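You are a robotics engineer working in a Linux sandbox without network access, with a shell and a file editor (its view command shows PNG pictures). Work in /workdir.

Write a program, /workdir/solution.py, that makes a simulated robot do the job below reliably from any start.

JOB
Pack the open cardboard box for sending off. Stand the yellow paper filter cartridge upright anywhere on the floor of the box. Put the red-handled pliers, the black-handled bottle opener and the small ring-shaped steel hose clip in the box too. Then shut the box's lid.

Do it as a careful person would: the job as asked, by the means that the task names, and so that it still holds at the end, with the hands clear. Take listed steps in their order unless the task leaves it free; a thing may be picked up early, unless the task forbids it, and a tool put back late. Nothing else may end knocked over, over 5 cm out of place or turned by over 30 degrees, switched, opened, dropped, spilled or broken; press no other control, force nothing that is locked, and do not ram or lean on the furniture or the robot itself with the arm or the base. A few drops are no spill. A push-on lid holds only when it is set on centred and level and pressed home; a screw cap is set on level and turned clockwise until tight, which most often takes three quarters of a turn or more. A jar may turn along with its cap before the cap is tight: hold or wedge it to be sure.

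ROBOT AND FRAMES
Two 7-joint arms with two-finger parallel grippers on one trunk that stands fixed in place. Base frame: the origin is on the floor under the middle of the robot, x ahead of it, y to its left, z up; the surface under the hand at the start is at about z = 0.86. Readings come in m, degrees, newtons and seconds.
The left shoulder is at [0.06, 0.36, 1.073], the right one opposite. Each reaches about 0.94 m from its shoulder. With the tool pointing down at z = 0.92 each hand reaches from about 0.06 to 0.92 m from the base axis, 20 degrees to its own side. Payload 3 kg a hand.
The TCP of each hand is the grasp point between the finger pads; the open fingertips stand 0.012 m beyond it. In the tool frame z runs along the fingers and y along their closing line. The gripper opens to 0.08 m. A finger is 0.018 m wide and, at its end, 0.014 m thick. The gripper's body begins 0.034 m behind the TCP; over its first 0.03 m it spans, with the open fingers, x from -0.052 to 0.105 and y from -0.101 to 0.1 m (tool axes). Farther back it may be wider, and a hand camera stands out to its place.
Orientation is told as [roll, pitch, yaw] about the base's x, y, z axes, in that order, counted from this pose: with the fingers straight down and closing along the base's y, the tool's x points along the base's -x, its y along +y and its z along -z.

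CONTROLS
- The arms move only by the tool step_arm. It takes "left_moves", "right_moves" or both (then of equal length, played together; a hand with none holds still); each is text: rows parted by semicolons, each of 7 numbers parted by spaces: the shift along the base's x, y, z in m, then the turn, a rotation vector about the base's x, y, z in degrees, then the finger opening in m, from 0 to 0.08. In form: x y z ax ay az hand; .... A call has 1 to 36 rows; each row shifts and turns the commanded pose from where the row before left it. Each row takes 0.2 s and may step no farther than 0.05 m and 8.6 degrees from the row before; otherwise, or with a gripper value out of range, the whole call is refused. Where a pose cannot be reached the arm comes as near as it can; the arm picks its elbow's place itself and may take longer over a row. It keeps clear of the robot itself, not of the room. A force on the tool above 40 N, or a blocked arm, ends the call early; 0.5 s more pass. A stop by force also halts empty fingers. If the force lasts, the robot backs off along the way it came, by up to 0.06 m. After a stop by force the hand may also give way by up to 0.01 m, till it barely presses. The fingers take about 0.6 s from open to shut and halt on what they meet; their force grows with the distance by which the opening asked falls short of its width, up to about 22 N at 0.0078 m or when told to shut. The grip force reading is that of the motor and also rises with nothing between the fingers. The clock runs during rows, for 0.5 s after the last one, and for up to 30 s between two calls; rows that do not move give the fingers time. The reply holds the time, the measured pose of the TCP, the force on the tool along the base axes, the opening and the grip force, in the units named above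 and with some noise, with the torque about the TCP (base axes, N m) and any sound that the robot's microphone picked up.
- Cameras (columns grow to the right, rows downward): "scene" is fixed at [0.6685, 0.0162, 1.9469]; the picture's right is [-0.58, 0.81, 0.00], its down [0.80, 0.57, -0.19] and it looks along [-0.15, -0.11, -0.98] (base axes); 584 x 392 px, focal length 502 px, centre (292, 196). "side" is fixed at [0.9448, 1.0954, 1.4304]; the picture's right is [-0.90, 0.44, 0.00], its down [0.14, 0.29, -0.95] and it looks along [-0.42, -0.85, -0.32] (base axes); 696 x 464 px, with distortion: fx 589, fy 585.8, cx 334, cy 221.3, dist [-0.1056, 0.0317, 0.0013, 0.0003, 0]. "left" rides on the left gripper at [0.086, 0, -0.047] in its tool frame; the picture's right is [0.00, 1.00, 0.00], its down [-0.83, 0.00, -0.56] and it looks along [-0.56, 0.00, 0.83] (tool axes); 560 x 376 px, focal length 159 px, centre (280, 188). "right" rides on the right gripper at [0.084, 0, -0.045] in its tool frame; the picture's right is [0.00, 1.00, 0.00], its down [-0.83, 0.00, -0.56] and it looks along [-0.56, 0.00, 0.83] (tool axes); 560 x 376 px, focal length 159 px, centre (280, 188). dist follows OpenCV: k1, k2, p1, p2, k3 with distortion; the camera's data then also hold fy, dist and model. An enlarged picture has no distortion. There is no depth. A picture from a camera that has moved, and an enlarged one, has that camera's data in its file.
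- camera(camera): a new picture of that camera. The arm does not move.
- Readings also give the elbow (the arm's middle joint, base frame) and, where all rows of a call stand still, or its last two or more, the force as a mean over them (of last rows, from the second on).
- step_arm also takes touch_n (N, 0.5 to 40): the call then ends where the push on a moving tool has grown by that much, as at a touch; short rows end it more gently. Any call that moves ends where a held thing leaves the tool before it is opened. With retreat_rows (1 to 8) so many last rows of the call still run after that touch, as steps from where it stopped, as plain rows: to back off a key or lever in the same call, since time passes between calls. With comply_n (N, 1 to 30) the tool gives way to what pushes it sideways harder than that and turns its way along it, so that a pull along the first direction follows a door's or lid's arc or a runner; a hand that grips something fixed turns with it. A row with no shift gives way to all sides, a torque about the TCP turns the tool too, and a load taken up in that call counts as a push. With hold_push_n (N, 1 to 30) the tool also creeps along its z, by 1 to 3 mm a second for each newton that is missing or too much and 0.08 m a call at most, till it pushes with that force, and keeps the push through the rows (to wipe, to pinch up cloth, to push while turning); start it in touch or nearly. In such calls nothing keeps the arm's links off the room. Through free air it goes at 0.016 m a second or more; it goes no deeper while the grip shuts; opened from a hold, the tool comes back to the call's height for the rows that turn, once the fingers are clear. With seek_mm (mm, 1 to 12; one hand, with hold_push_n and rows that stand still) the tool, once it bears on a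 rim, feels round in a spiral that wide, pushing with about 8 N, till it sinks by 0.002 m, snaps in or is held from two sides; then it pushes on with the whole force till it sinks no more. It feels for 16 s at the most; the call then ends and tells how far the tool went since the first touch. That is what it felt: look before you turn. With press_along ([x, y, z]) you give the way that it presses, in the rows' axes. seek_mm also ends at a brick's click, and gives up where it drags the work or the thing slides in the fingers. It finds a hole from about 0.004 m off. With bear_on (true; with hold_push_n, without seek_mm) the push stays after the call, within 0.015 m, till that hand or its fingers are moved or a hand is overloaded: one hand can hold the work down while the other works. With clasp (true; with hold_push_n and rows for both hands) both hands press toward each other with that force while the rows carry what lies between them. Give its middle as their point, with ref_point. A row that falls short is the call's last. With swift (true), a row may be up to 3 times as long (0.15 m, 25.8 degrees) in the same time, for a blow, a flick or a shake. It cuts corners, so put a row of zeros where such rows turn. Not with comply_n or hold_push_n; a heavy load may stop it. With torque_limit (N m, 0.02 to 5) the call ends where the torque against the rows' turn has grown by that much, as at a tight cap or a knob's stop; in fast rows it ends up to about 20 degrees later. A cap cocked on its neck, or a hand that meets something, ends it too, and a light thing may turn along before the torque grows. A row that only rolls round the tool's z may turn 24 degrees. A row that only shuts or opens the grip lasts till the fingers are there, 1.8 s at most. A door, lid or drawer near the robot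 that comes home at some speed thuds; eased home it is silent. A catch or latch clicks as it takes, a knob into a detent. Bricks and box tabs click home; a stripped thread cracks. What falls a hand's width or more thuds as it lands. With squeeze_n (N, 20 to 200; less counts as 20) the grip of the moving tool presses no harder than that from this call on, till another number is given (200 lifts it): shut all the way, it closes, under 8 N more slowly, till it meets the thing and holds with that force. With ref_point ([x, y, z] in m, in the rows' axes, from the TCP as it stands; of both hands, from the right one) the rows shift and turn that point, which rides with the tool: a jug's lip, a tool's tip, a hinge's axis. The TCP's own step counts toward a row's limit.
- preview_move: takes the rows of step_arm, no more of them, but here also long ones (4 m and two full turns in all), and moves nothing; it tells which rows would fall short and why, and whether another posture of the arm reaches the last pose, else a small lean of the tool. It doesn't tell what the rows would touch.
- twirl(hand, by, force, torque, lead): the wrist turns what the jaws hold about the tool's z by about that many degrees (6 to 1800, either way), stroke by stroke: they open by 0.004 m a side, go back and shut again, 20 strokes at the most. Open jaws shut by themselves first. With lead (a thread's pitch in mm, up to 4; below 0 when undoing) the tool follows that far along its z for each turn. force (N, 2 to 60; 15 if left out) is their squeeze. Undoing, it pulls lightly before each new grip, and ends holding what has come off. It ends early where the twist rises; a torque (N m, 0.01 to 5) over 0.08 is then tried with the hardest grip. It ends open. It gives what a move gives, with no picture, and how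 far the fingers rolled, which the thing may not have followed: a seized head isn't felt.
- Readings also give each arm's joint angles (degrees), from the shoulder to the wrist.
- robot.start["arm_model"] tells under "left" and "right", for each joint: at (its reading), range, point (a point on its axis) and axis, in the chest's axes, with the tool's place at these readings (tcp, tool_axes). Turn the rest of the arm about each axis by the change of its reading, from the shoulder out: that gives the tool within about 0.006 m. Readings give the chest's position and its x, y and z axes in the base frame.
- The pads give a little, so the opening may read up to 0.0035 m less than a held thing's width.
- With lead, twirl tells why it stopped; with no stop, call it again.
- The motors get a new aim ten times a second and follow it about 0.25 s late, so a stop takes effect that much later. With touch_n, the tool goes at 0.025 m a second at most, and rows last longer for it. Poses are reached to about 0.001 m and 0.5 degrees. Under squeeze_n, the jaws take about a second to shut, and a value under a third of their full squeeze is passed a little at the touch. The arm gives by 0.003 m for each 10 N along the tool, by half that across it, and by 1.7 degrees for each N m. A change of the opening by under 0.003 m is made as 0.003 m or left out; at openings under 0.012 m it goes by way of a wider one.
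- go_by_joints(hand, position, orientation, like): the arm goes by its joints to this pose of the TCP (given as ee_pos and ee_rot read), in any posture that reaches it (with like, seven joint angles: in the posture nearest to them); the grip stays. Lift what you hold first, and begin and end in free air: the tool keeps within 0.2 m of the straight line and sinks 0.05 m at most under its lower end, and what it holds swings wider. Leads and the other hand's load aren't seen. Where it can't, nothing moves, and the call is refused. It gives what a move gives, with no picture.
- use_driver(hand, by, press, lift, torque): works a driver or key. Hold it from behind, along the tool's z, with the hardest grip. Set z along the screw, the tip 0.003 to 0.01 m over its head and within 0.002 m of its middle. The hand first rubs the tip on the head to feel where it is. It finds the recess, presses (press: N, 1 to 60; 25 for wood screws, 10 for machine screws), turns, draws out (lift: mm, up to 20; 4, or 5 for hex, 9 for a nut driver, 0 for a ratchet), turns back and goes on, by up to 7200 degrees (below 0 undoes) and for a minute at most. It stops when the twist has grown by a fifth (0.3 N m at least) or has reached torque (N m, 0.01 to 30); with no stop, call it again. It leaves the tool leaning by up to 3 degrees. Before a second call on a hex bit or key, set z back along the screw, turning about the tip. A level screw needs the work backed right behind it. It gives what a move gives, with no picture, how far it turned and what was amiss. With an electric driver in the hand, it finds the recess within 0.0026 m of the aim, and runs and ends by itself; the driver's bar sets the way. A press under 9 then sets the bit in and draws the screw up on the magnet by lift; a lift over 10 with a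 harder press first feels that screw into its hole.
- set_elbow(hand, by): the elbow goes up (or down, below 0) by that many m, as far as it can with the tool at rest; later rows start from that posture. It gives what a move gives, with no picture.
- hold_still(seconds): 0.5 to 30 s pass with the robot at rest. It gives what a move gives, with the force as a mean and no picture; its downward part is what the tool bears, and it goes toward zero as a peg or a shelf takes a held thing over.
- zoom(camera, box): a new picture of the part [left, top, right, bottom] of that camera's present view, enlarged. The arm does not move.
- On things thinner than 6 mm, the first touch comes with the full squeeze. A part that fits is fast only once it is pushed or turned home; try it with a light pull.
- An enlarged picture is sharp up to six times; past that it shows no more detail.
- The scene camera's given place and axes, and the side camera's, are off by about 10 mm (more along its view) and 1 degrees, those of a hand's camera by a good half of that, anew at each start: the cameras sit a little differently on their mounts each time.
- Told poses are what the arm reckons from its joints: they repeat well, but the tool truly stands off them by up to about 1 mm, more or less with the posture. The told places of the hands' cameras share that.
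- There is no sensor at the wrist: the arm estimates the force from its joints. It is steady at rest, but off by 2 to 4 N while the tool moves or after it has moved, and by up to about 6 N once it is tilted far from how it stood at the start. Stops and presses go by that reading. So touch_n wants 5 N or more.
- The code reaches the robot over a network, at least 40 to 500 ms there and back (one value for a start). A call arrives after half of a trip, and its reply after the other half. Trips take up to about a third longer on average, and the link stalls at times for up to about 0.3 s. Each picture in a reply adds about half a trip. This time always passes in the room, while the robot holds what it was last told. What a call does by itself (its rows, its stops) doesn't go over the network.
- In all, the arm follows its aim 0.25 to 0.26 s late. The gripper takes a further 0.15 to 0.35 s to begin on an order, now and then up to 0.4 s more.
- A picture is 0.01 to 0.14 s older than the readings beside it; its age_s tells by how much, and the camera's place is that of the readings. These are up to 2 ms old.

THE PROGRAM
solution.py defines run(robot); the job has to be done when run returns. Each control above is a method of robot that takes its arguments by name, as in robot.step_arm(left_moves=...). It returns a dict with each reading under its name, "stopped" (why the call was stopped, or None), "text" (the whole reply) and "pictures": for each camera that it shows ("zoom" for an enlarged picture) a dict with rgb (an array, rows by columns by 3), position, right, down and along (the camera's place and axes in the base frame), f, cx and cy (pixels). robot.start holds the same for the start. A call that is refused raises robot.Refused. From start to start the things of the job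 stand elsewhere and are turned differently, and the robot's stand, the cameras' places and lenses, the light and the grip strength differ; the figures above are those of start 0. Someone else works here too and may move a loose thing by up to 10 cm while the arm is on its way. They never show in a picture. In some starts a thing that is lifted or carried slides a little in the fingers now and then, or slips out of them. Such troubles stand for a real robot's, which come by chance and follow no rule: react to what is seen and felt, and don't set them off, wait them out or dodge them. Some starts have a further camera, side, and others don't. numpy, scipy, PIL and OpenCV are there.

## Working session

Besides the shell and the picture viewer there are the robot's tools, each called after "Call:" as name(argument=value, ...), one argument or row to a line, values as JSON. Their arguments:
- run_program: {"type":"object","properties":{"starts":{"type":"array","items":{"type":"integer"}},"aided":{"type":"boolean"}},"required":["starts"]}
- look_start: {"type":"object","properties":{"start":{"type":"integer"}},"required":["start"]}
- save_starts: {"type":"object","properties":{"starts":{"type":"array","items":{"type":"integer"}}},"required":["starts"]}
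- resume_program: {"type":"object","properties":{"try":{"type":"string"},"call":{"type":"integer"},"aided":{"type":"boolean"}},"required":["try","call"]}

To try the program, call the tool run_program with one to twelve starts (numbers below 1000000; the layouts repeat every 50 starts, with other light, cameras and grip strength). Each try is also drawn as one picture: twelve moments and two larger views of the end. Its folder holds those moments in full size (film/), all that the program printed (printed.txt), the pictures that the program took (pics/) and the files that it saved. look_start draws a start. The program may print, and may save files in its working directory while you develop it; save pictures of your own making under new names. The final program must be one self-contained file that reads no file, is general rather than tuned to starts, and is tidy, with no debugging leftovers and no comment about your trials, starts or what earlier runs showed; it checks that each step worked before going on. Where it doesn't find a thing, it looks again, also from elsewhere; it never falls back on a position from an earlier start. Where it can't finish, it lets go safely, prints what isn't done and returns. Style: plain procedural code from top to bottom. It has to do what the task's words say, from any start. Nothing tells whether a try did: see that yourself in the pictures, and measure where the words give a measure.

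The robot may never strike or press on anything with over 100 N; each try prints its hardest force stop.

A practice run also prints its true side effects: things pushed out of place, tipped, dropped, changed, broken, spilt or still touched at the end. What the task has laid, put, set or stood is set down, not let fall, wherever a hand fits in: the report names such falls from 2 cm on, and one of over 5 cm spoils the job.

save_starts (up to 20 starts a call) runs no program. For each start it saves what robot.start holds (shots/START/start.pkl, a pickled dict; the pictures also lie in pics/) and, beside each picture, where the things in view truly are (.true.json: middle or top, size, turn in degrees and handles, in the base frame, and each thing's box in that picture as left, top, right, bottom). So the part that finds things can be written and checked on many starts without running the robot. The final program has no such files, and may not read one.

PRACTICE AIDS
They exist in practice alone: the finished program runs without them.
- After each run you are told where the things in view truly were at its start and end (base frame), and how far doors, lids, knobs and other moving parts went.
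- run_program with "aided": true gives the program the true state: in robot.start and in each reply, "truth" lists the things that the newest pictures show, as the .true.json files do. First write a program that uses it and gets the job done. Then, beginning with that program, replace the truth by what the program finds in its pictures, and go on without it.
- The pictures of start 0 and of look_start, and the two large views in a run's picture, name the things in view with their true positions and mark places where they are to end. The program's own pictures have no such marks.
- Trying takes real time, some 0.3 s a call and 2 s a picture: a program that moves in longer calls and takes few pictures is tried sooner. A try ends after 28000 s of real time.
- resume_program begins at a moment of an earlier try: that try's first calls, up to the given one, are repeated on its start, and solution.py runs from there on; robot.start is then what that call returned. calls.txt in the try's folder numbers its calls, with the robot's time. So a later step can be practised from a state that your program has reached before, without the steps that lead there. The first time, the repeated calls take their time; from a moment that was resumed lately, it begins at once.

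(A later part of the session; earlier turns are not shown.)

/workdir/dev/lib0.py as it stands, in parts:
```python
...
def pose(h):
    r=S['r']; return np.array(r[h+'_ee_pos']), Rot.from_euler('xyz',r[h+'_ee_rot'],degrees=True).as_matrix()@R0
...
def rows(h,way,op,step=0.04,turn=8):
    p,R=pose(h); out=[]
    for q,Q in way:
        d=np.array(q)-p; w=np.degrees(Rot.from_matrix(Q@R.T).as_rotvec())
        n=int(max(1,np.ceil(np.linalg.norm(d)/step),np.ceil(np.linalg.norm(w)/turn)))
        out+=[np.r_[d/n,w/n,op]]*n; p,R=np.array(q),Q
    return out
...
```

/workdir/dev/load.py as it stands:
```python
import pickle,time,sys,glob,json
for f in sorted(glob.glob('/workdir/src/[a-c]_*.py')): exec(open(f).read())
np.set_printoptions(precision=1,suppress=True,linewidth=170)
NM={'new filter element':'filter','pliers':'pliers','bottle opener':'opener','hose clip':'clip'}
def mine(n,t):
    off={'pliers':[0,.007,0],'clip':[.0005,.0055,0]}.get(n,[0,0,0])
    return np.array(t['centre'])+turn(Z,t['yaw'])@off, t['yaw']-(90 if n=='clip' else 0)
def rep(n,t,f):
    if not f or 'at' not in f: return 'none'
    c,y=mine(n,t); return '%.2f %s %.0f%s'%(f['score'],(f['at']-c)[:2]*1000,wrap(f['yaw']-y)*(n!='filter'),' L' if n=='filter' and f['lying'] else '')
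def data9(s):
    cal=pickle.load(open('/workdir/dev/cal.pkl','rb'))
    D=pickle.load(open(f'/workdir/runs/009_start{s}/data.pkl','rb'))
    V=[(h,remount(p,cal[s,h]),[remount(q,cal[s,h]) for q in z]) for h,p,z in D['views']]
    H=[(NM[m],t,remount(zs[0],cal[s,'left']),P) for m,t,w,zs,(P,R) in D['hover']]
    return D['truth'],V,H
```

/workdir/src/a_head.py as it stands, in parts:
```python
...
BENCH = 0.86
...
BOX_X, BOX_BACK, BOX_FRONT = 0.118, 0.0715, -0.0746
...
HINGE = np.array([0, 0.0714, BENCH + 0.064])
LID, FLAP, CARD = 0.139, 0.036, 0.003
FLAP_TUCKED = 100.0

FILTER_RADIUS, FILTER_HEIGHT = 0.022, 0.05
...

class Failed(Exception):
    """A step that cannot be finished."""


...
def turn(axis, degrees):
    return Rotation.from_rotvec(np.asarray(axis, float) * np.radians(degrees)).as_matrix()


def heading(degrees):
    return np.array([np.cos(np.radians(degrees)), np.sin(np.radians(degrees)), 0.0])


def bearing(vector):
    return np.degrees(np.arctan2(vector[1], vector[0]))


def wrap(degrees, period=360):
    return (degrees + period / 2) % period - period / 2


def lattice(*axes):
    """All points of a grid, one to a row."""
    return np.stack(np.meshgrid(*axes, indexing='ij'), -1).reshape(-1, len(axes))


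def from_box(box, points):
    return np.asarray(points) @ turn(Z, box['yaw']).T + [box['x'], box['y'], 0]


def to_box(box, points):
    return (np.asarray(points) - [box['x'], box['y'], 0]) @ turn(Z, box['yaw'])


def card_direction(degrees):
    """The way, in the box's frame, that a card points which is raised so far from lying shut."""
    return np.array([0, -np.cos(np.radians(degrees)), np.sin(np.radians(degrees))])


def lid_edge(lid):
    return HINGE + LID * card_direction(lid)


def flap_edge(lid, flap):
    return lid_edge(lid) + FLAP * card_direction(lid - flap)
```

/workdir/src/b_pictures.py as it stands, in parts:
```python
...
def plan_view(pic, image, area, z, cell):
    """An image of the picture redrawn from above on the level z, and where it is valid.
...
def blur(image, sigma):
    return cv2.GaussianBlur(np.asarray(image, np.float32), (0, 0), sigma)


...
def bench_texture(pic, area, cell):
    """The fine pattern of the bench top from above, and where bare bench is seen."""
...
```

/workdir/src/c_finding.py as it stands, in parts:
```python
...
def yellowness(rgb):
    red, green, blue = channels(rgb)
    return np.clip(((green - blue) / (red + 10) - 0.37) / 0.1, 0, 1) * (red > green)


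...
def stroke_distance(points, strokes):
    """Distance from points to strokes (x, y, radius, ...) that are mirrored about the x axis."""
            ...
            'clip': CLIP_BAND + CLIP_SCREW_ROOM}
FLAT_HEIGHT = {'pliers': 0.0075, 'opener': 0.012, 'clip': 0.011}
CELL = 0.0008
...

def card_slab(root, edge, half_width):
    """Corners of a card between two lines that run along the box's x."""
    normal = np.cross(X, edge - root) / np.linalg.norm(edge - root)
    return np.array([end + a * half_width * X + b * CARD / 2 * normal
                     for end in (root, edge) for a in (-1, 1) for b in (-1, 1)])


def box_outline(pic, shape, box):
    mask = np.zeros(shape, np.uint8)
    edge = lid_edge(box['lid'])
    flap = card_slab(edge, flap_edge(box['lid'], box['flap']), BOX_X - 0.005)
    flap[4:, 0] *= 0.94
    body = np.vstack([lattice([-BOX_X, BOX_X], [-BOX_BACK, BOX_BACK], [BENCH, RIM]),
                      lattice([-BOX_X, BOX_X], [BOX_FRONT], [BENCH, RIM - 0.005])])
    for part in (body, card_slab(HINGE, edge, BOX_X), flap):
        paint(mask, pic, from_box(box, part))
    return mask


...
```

View /workdir/dev/m.png

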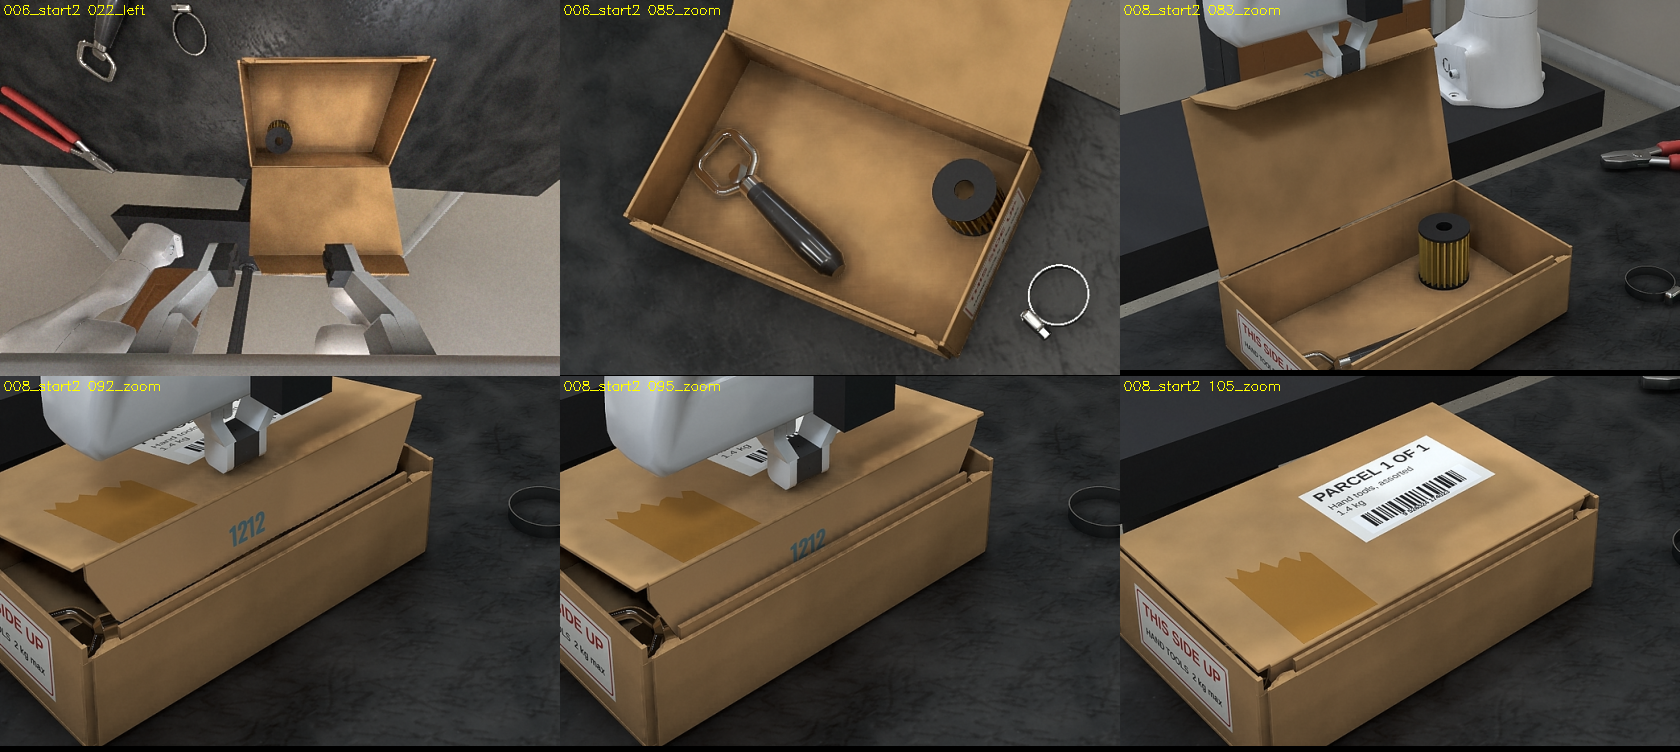

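```bash
cd /workdir && python3 - <<'EOF'
import re
a=open('src/a_head.py').read()
a=a.replace('''LID, FLAP, CARD = 0.139, 0.036, 0.003
FLAP_TUCKED = 100.0
''','''LID, FLAP, CARD = 0.1385, 0.036, 0.003
LID_X, FLAP_ROOT_X, FLAP_EDGE_X = 0.1145, 0.108, 0.096
FLAP_TUCKED = 100.0
''')
a=a.replace('''class Failed(Exception):
    """A step that cannot be finished."""
''','''class Failed(Exception):
    """A step that did not work."""
''')
a=a.replace('''def from_box(box, points):
    return np.asarray(points) @ turn(Z, box['yaw']).T + [box['x'], box['y'], 0]


def to_box(box, points):
    return (np.asarray(points) - [box['x'], box['y'], 0]) @ turn(Z, box['yaw'])
''','''def spaced(start, end, step):
    return np.linspace(start, end, int(np.ceil(np.linalg.norm(np.subtract(end, start)) / step)) + 1)


def compose(outer, inner):
    return outer[0] + outer[1] @ inner[0], outer[1] @ inner[1]


def inverse(pose):
    return -pose[1].T @ pose[0], pose[1].T


def shifted(pose, shift):
    return pose[0] + shift, pose[1]


def placed(pose, points):
    return np.asarray(points) @ pose[1].T + pose[0]


def box_frame(box):
    return np.array([box['x'], box['y'], 0]), turn(Z, box['yaw'])


def from_box(box, points):
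    return placed(box_frame(box), points)


def to_box(box, points):
    return placed(inverse(box_frame(box)), points)
''')
open('src/a_head.py','w').write(a)
c=open('src/c_finding.py').read()
c=c.replace("((green - blue) / (red + 10) - 0.37) / 0.1, 0, 1)","((green - blue) / (red + 10) - 0.27) / 0.06, 0, 1)")
c=c.replace('''def card_slab(root, edge, half_width):
    """Corners of a card between two lines that run along the box's x."""
    normal = np.cross(X, edge - root) / np.linalg.norm(edge - root)
    return np.array([end + a * half_width * X + b * CARD / 2 * normal
                     for end in (root, edge) for a in (-1, 1) for b in (-1, 1)])
''','''def card_slab(root, edge, root_x, edge_x):
    """Corners of a card between two lines that run along the box's x, with its half widths there."""
    normal = np.cross(X, edge - root) / np.linalg.norm(edge - root)
    return np.array([end + a * half * X + b * CARD / 2 * normal
                     for end, half in ((root, root_x), (edge, edge_x)) for a in (-1, 1) for b in (-1, 1)])
''')
c=c.replace('''    flap = card_slab(edge, flap_edge(box['lid'], box['flap']), BOX_X - 0.005)
    flap[4:, 0] *= 0.94
''','''    flap = card_slab(edge, flap_edge(box['lid'], box['flap']), FLAP_ROOT_X, FLAP_EDGE_X)
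''')
c=c.replace("card_slab(HINGE, edge, BOX_X)","card_slab(HINGE, edge, LID_X, LID_X)")
c=c.replace("'opener': 0.012, 'clip': 0.011}","'opener': 0.0095, 'clip': 0.011}")
open('src/c_finding.py','w').write(c)
EOF
python3 dev/t_det.py
cat > dev/v6.py <<'EOF'
exec(open('/workdir/dev/load.py').read())
ims=[]; area=(0.34,0.86,-0.3,0.45); cell=0.0015
for s in [3,6,9,58]:
    T,V,H=data9(s)
    tex=[]
    for h,w,zs in V[:3]:
        P=0;B=False
        for z in zs:
            p,b=bench_texture(z,area,cell); P=np.where(b,p,P); B=B|b
        tex.append((P.astype('f4'),B))
    def ncc(a,b):
        m=(a[1]&b[1]).astype('f4'); g=lambda x:blur(x*m,8)
        return np.where(m>0,g(a[0]*b[0])/np.sqrt(g(a[0]**2)*g(b[0]**2)+1e-12),0)
    n=np.max([ncc(a,b) for a,b in itertools.combinations(tex,2)],0)
    rgb,_=plan_view(V[1][1],V[1][1]['rgb'],area,BENCH,cell)
    g=lambda m:cv2.cvtColor((np.clip(m,0,1)*255).astype('u1'),8)
    ims.append(np.vstack([x[::-1,::-1] for x in (rgb[:,:,::-1],g(tex[1][1]*1.),g(n))]))
cv2.imwrite('/workdir/dev/m.png',cv2.resize(np.hstack(ims),None,fx=.85,fy=.85,interpolation=3))
EOF
python3 dev/v6.py
```

```text
3 box [ -0.3  -2.1   0.  128.5  62.2  98. ] 2.7 [ -0.3  -1.3   0.3 129.2  65.7  98.4]
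   filter survey ['none', 'none'] 0.1 hover | 0.87 [-0.2 -1. ] 0 | 0.94 [ 0.  -1.1] 0 | 0.95 [ 0.  -1.4] 0 
   pliers survey ['0.95 [-1.  -0.4] -0', '0.00 [ -68.5 -138. ] 126'] 2.2 hover | 0.95 [-0.8 -0.7] -0 | 0.88 [-0.9 -1. ] -0 | 0.76 [-0.6 -1.2] -0 
   opener survey ['0.63 [-2.3 -0.2] 1', '0.76 [-0.9 -2. ] -1'] 2.1 hover | 0.81 [-3.  -1.1] 2 | 0.79 [-2.3  0. ] 2 | 0.79 [-2.5  0.8] 2 
   clip survey ['0.84 [0.  0.2] 7', '0.87 [-0.  -0.9] 8'] 5.3 hover | 0.86 [-0.2 -0.6] -2 | 0.85 [-0.  -0.6] 5 | 0.83 [-0.1 -0.3] 6 
6 box [  2.1   0.4   0.6 131.6  65.4  97.3] 2.7 [  1.8  -0.3   0.6 132.1  66.   97.5]
   filter survey ['none', '0.79 [ 0.5 -0.4] 0'] 0.2 hover | 0.84 [-0. -2.] 0 | 0.93 [-0.2 -2. ] 0 | 0.94 [ 0.2 -1.8] 0 
   pliers survey ['0.96 [-0.  -1.7] 0', '0.38 [ 0.3 -3.4] 3'] 2.3 hover | 0.95 [ 1.  -1.1] 0 | 0.90 [ 1.8 -1.2] 0 | 0.85 [ 3.  -1.2] 0 
   opener survey ['0.43 [122.8  23.8] -5', '0.62 [-2.8 -2.2] 1'] 2.2 hover | 0.82 [-1.4 -1.9] 1 | 0.82 [-0.6 -0.8] 0 | 0.80 [-2.1  0.1] 2 
   clip survey ['0.30 [293.6 185.1] 98', '0.87 [ 0.2 -0.3] 5'] 3.5 hover | 0.90 [-0.1 -0.1] 4 | 0.89 [-0.3  0.3] 4 | 0.86 [-0.5  0.6] 5 
9 box [  0.3   3.1  -0.  129.2  59.4  96.7] 1.4 [ -0.7   2.   -0.5 129.6  58.3  97.2]
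   filter survey ['none', '0.89 [ 0.2 -0.2] 0'] 0.1 hover | 0.88 [-0.4 -0.6] 0 
   pliers survey ['0.91 [-0.3 -0.4] -1', '0.00 [ -99.7 -526.8] -52'] 1.4 hover | 0.95 [-0.3 -0.1] -0 | 0.89 [ 0.1 -0.3] -0 | 0.81 [ 0.1 -0.6] -0 
   opener survey ['0.64 [-3.2 -2. ] -4', '0.76 [-2.7  1.1] 2'] 1.4 hover | 0.80 [-0.8 -0.5] -1 | 0.76 [-0.6 -0.1] -1 | 0.69 [0.6 0.9] 0 
   clip survey ['0.30 [101.2 260.2] 106', '0.86 [-1.6 -0.3] 3'] 4.1 hover | 0.86 [-1.1 -0. ] 4 
58 box [  0.3  -0.6  -0.3 129.8  58.5  97.4] 2.3 [  0.6  -0.4  -0.1 130.   58.8  98. ]
   filter survey ['0.83 [ 0.3 -1.3] -0', '0.89 [0.8 1.4] -0'] 0.2 hover | 0.83 [ 0.6 -0.6] -0 | 0.92 [ 0.9 -0.3] -0 | 0.95 [ 1.  -0.2] -0 
   pliers survey ['0.91 [0.1 1. ] 0', '0.00 [-125.8 -514.7] 144'] 2.0 hover | 0.94 [0.1 0.8] 0 | 0.85 [0.4 0.8] 0 | 0.73 [0.3 0.7] 0 
   opener survey ['0.63 [-2.5 -3. ] 3', '0.67 [-0.2  0.7] -3'] 1.9 hover | 0.74 [-0.1 -1. ] 1 | 0.66 [-0.6 -1.6] 3 | 0.55 [-1.6 -3.5] 4 
   clip survey ['0.64 [-0.8  0.3] -7', '0.85 [-0.6 -0.9] 7'] 4.9 hover | 0.90 [-0.5 -0.4] 4 
```

View /workdir/dev/m.png

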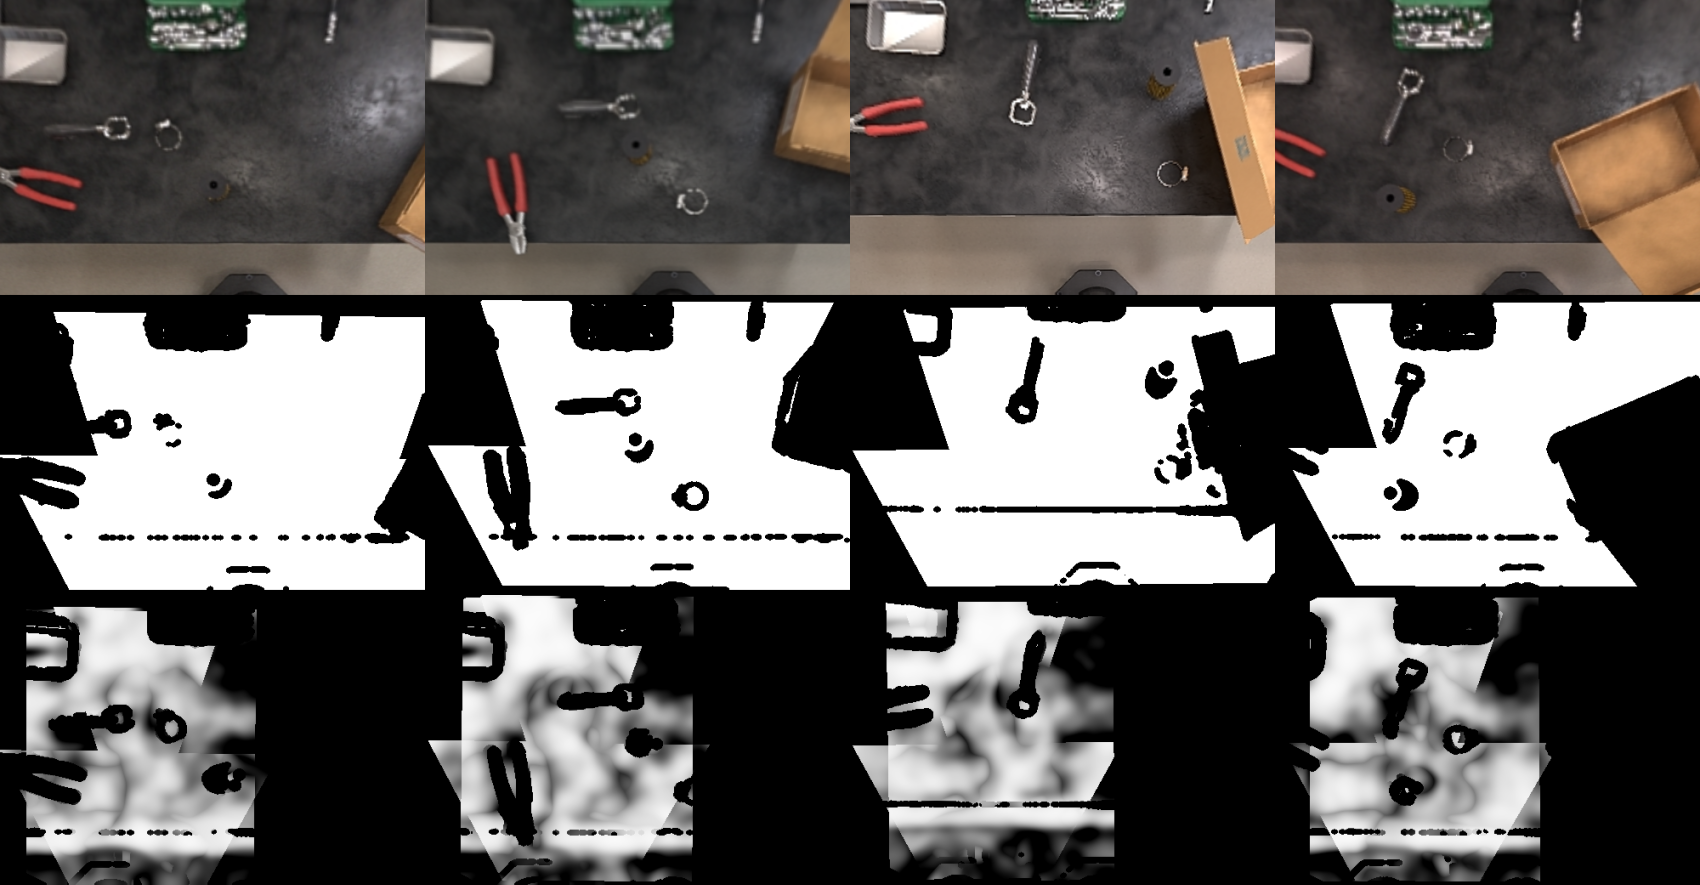

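```bash
cd /workdir && cat > src/d_room.py <<'EOF'

# ---------------------------------------------------------------- room for the arm

DOWN = np.diag([-1.0, 1, -1])
SIDE = {'left': 1, 'right': -1}
UPPER_ARM, FOREARM, WRIST_BACK, WRIST_ASIDE = 0.3266, 0.3928, 0.207, 0.088
MOST_STRETCH, MOST_TWIST = 0.69, 148
AMPLE = 0.03
HEIGHT = {'filter': FILTER_HEIGHT, 'pliers': 0.016, 'opener': 0.023, 'clip': 0.012}


def tool_axes(yaw, lean=(0, 0, 0)):
    return Rotation.from_rotvec(np.radians(lean)).as_matrix() @ turn(Z, yaw) @ DOWN


def yaw_and_lean(axes):
    """The inverse of tool_axes: a turn about the vertical, then a level rotation vector."""
    axis = np.cross(axes[:, 2], Z)
    lean = axis * np.arctan2(np.linalg.norm(axis), -axes[2, 2]) / max(np.linalg.norm(axis), 1e-9)
    return bearing(-Rotation.from_rotvec(-lean).apply(axes[:, 0])), np.degrees(lean)


def twist(world, hand, pose):
    """How far the last joint stands from the middle of its range."""
    return wrap(yaw_and_lean(pose[1])[0] - bearing(pose[0] - world['shoulder'][hand]) + 45 * SIDE[hand])


def wrist_centre(world, hand, pose):
    behind = pose[0] - WRIST_BACK * pose[1][:, 2]
    inward = (world['shoulder'][hand] - behind) * [1, 1, 0]
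    inward -= (inward @ pose[1][:, 2]) * pose[1][:, 2]
    return behind + WRIST_ASIDE * inward / np.linalg.norm(inward)


def stretch(world, hand, pose):
    return np.linalg.norm(wrist_centre(world, hand, pose) - world['shoulder'][hand])


def strain(world, hand, pose):
    """How awkward a pose is for an arm; infinite out of its reach."""
    length, angle = stretch(world, hand, pose), abs(twist(world, hand, pose))
    refused = any(hand == other and np.allclose(pose[0], position, atol=0.03) and np.allclose(pose[1], axes, atol=0.15)
                  for other, (position, axes) in world['unreached'])
    if refused or not 0.22 < length < MOST_STRETCH or angle > MOST_TWIST:
        return np.inf
    return 0.4 * max(0, length - 0.65) / 0.04 + 0.4 * max(0, angle - 120) / 30 + 0.1 * angle / 150


def block(x, y, z, radius=0.0):
    """A prism: a block over these ranges, widened by the radius in its own x-y plane."""
    spans = np.array([x, y, z], float)
    return spans.mean(1), np.eye(3), np.ptp(spans, axis=1) / 2, radius


def bar(start, end, across, half_width, radius):
    """A prism from one point to another, round in the plane square to across."""
    along = (end - start) / np.linalg.norm(end - start)
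    across = across - (across @ along) * along
    across /= np.linalg.norm(across)
    half = np.array([np.linalg.norm(end - start) / 2, 0, half_width])
    return (start + end) / 2, np.stack([along, np.cross(across, along), across], 1), half, radius


def moved(pose, prisms):
    return [(*compose(pose, (middle, axes)), half, radius) for middle, axes, half, radius in prisms]


HAND = [block((-0.02, 0.02), (-0.094, 0.094), (-0.04, -0.034)),
        block((-0.026, 0.026), (-0.1, 0.1), (-0.046, -0.04)),
        block((-0.032, 0.032), (-0.104, 0.104), (-0.105, -0.046)),
        block((-0.052, -0.03), (-0.018, 0.018), (-0.082, -0.044)),
        block((0.03, 0.11), (-0.025, 0.025), (-0.1, -0.051)),
        block((0, 0), (0, 0), (-0.16, -0.115), 0.09)]
FINGER = [(0.009, 0.0155, (-0.008, 0.012)), (0.0105, 0.021, (-0.02, -0.008)), (0.0105, 0.026, (-0.034, -0.02))]


def finger_prisms(pose, opening):
    return moved(pose, [block((-width, width), (side * opening / 2, side * (opening / 2 + depth)), span)
                        for width, depth, span in FINGER for side in (-1, 1)])


def arm_prisms(world, hand, pose):
    """The hand's body, the wrist and the forearm, with the elbow up."""
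    shoulder, wrist = world['shoulder'][hand], wrist_centre(world, hand, pose)
    length = np.linalg.norm(wrist - shoulder)
    along, across = (wrist - shoulder) / length, heading(bearing(wrist - shoulder) - 90)
    ahead = min((UPPER_ARM ** 2 - FOREARM ** 2 + length ** 2) / (2 * length), UPPER_ARM)
    elbow = shoulder + ahead * along + np.sqrt(UPPER_ARM ** 2 - ahead ** 2) * np.cross(across, along)
    return moved(pose, HAND) + [bar(pose[0] - WRIST_BACK * pose[1][:, 2], wrist, across, 0.06, 0.055),
                                bar(wrist, elbow, across, 0.11, 0.06)]


def thing_prisms(name, frame):
    height = (0, HEIGHT[name])
    if name == 'pliers':
        parts = [block((-0.08, -0.01), (-0.021, 0.021), height, 0.007), block((-0.01, 0.012), (-0.016, 0.016), height, 0.007),
                 block((0.02, 0.078), (0, 0), height, 0.0125)]
    elif name == 'opener':
        parts = [block((-0.06, 0.03), (0, 0), height, 0.011), block((0.04, 0.058), (-0.01, 0.01), height, 0.01)]
    else:
        parts = [block((0, 0), (0, 0), height, FILTER_RADIUS if name == 'filter' else CLIP_RADIUS + 0.004)]
    return moved(frame, parts)


def thing_frame(thing):
    """The pose of a thing's foot; the filter's z runs along its axis."""
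    if thing['name'] == 'filter' and thing['lying']:
        foot = thing['at'] + FILTER_RADIUS * Z - FILTER_HEIGHT / 2 * heading(thing['yaw'])
        return foot, turn(Z, thing['yaw']) @ turn(Y, 90)
    return thing['at'], turn(Z, thing['yaw'])


def thing_points(thing):
    flat = lattice(np.arange(-0.09, 0.095, 0.003), np.arange(-0.03, 0.031, 0.003))
    flat = flat[stroke_distance(flat, OUTLINES[thing['name']]) < 0.0015]
    levels = spaced(0.006, HEIGHT[thing['name']], 0.011)
    return placed(thing_frame(thing), np.vstack([np.insert(flat, 2, z, axis=1) for z in levels]))


def box_points(box):
    xs, ys = spaced(-INNER_X, INNER_X, 0.004), spaced(-INNER_Y, INNER_Y, 0.004)
    zs = RIM - np.array([0, 0.006, 0.014, 0.024, 0.036, 0.05])
    edge = lid_edge(box['lid'])
    cards = np.vstack([spaced(HINGE, edge, 0.005), spaced(edge, flap_edge(box['lid'], box['flap']), 0.005)])
    inside = -CARD / 2 * card_direction(box['lid'] + 90)
    return from_box(box, np.vstack([lattice(xs, [BOX_FRONT, -INNER_Y, INNER_Y], zs),
                                    lattice([-BOX_X, -INNER_X, INNER_X, BOX_X], ys, zs),
                                    (cards[:, None] - inside + xs[:, None] * X).reshape(-1, 3)]))


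def obstacles(world, but=None, names=HEIGHT, with_box=True):
    """Points on the box and the things, as three rows."""
    parts = [thing_points(thing) for name, thing in world['things'].items() if name != but and name in names]
    parts += [box_points(world['box'])] if with_box and world['box'] else []
    return np.ascontiguousarray(np.vstack(parts + [np.zeros((0, 3))]).T)


def gap(prisms, points):
    """The least distance between the prisms and the points, or AMPLE; below 0 where they meet."""
    least = AMPLE
    for middle, axes, half, radius in prisms:
        extent = np.abs(axes) @ (half + [radius, radius, 0]) + max(least, 0)
        near = points[:, (np.abs(points - middle[:, None]) < extent[:, None]).all(0)]
        if near.size:
            beyond = np.abs(axes.T @ (near - middle[:, None])) - half[:, None]
            aside = np.hypot(*np.maximum(beyond[:2], 0)) + np.minimum(beyond[:2].max(0), 0) - radius
            apart = np.hypot(np.maximum(aside, 0), np.maximum(beyond[2], 0)) + np.minimum(np.maximum(aside, beyond[2]), 0)
            least = min(least, apart.min())
    return least


def lowest(prisms):
    return min(middle[2] - np.abs(axes[2]) @ half - radius * np.linalg.norm(axes[2, :2])
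               for middle, axes, half, radius in prisms)


def arm_gap(world, hand, pose, opening, points):
    body = arm_prisms(world, hand, pose)
    return min(gap(finger_prisms(pose, opening) + body, points), lowest(body) - BENCH)


def crowding(distance, wanted):
    return max(0, 1 - distance / wanted) ** 2
EOF
cat > dev/t_layout.py <<'EOF'
import glob,time,sys
for f in sorted(glob.glob('/workdir/src/[a-d]_*.py')): exec(open(f).read())
np.set_printoptions(precision=3,suppress=True,linewidth=170)
box=dict(x=0,y=0,yaw=0,lid=130,flap=59)
W=dict(box=box,things={})
BP=box_points(box); BP=np.ascontiguousarray(BP[BP[:,2]<0.99].T)
GZ={'filter':.044,'pliers':.016,'opener':.017,'clip':.015}; WID={'filter':.044,'pliers':.024,'opener':.021,'clip':.043}
def one(name,x,y,yaw,roll,lift,gx,flip,things,wid=None):
    frame=(np.array([x,y,FLOOR+lift]),turn(Z,yaw))
    g=np.array([gx,0,GZ[name]]); pose=(placed(frame,g),frame[1]@turn(X,roll)@tool_axes(flip))
    P=np.hstack([BP]+things)
    hg=gap(finger_prisms(pose,(wid or WID[name])+.006)+moved(pose,HAND),P)
    flat=(np.array([x,y,FLOOR]),frame[1])
    tg=gap(thing_prisms(name,flat),BP); og=gap(thing_prisms(name,flat),np.hstack(things)) if things else .03
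    return hg,tg,og,np.ascontiguousarray(thing_points(dict(name=name,at=flat[0],yaw=yaw,lying=False)).T)
def total(v,show=False,bulge=False):
    T=[];c=0
    specs=[('filter',v[0],v[1],v[2]*1000,0,0,0,0),('pliers',v[3],v[4],v[5]*1000,v[6]*1000,v[7],.005 if bulge else .05,0),('opener',v[8],v[9],v[10]*1000,v[11]*1000,v[12],np.clip(v[13],-.045,0),0),('clip',v[14],v[15],v[16]*1000,0,max(v[17],0),0,0)]
    for s in specs:
        hg,tg,og,p=one(*s,T,.047 if bulge and s[0]=='pliers' else None); T.append(p)
        c+=crowding(hg,.008)*1.5+crowding(tg,.01)+crowding(og,.008)*.7+(s[4]/15)**2+max(0,s[5]-.013)**2/.005**2+s[5]*5
        c+=(max(0,abs(s[1])-.1)+max(0,abs(s[2])-.05))*1000
        if show: print(s[0],np.round(s[1:],4),'hand %.1f wall %.1f others %.1f'%(hg*1e3,tg*1e3,og*1e3))
    c+=max(0,-v[1])*100
    return c
inits={'A':[.07,.035,.09,  .02,-.002,-.025,.004,.016, -.04,-.025,-.02,.004,.014,-.01, .02,.04,.09,.015],
 'B':[.07,.035,.09,  .02,.002,-.028,.003,.016, -.055,-.01,-.04,.003,.014,-.01, .025,.04,.09,.015],
 'C':[.07,.035,.09,  .015,.0,-.028,.003,.016, -.055,-.01,.14,-.003,.014,-.02, .025,.04,.09,.015],
 'D':[.07,.035,.09,  -.01,-.035,0.0,.004,.016, -.04,.02,.03,.004,.014,-.045, .02,.04,.09,.015],
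 'E':[.07,.035,.09,  -.015,.0,.205,-.004,.016, .04,-.025,.0,.004,.014,-.02, .02,.04,.09,.015],
 'F':[.07,.035,.09,  -.015,.0,.205,-.004,.016, .04,-.025,.19,-.004,.014,-.02, .02,.04,.09,.015],
 'G':[-.07,.035,.09,  -.015,.0,.205,-.004,.016, .04,-.025,.2,-.004,.014,-.02, -.02,.04,.09,.015]}
for k in sys.argv[1:]:
    t0=time.time(); v=np.array(inits[k]); rs=np.random.RandomState(0); c=total(v); sig=.004
    groups=[range(0,3),range(3,8),range(8,14),range(14,18)]
    for it in range(5000):
        w=v.copy(); g=list(groups[it%4]); sc=rs.choice([.0007,.002,.006]); w[g]+=rs.randn(len(g))*sc*(rs.rand(len(g))<.6)
        if it%200==3: w[14:17]=rs.uniform([-.08,-.04,0],[.08,.04,.36])
        if it%40 in(0,3): w[2 if it%4==0 else 16]+=rs.randn()*.03
        d=total(w)
        if d<c+.02*rs.exponential()*max(0,1-it/3500): v,c=w,d
    print(k,round(c,2),round(time.time()-t0)); total(v,True)
EOF
(OMP_NUM_THREADS=1 python3 dev/t_layout.py A B C D > /tmp/l1.txt & OMP_NUM_THREADS=1 python3 dev/t_layout.py E F G > /tmp/l2.txt; wait); cat /tmp/l1.txt /tmp/l2.txt
```

```text
A 5.74 60
filter [ 0.059  0.037 89.89   0.     0.     0.     0.   ] hand 4.8 wall 9.2 others 30.0
pliers [  0.024  -0.001 -25.889   1.177   0.015   0.05    0.   ] hand 3.6 wall 8.4 others 4.3
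opener [ -0.044  -0.027 -19.095   1.589   0.015  -0.014   0.   ] hand 4.0 wall 2.7 others 2.3
clip [ 0.047 -0.001 73.444  0.     0.016  0.     0.   ] hand 2.9 wall 30.0 others -6.0
B 5.84 49
filter [ 0.06   0.037 90.056  0.     0.     0.     0.   ] hand 5.0 wall 9.7 others 30.0
pliers [  0.02   -0.001 -28.216  -0.071   0.013   0.05    0.   ] hand 3.1 wall 6.5 others 6.9
opener [ -0.054  -0.016 -35.047   2.055   0.016   0.      0.   ] hand 3.7 wall 1.0 others 5.7
clip [ 0.021  0.001 84.155  0.     0.016  0.     0.   ] hand 2.9 wall 30.0 others -6.0
C 5.06 50
filter [ 0.062  0.038 89.978  0.     0.     0.     0.   ] hand 4.5 wall 8.5 others 30.0
pliers [  0.028  -0.001 -28.33    0.051   0.013   0.05    0.   ] hand 3.2 wall 6.1 others 4.6
opener [ -0.041  -0.019 154.74   -1.22    0.015  -0.013   0.   ] hand 3.9 wall 7.4 others 5.7
clip [ 0.036  0.006 66.033  0.     0.016  0.     0.   ] hand 2.9 wall 30.0 others -6.0
D 7.01 47
filter [ 0.059  0.035 90.028  0.     0.     0.     0.   ] hand 6.2 wall 11.4 others 30.0
pliers [-0.019 -0.026  3.621  0.897  0.014  0.05   0.   ] hand 3.3 wall 7.6 others 22.9
opener [-0.029  0.005 36.082 -0.005  0.015 -0.045  0.   ] hand 4.2 wall 10.9 others -7.0
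clip [  0.02   -0.019 100.883   0.      0.016   0.      0.   ] hand 2.9 wall 25.1 others -6.0
E 6.45 61
filter [ 0.045  0.015 73.459  0.     0.     0.     0.   ] hand 17.0 wall 30.0 others 30.0
pliers [ -0.006  -0.007 199.229  -1.346   0.015   0.05    0.   ] hand 3.2 wall 21.9 others -6.0
opener [ 0.024 -0.023  0.297  1.453  0.015 -0.018  0.   ] hand 4.6 wall 23.3 others -7.0
clip [ -0.059   0.024 100.268   0.      0.015   0.      0.   ] hand 4.2 wall 20.3 others 8.1
F 7.43 54
filter [-0.003  0.023 95.1    0.     0.     0.     0.   ] hand 14.7 wall 23.6 others 30.0
pliers [ -0.026   0.001 206.66   -1.255   0.015   0.05    0.   ] hand 4.0 wall 6.3 others -6.0
opener [  0.043  -0.031 195.273  -1.558   0.014  -0.029   0.   ] hand 3.8 wall 3.1 others 3.7
clip [-0.059  0.005 69.656  0.     0.016  0.     0.   ] hand 2.9 wall 30.0 others -6.0
G 5.71 46
filter [-0.06   0.038 90.017  0.     0.     0.     0.   ] hand 4.6 wall 8.7 others 30.0
pliers [ -0.024  -0.001 206.638  -1.041   0.015   0.05    0.   ] hand 3.3 wall 7.9 others 5.1
opener [  0.045  -0.028 199.001  -1.614   0.015  -0.016   0.   ] hand 4.0 wall 1.9 others 3.8
clip [ -0.016  -0.013 119.254   0.      0.016   0.      0.   ] hand 2.9 wall 30.0 others -6.0
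```

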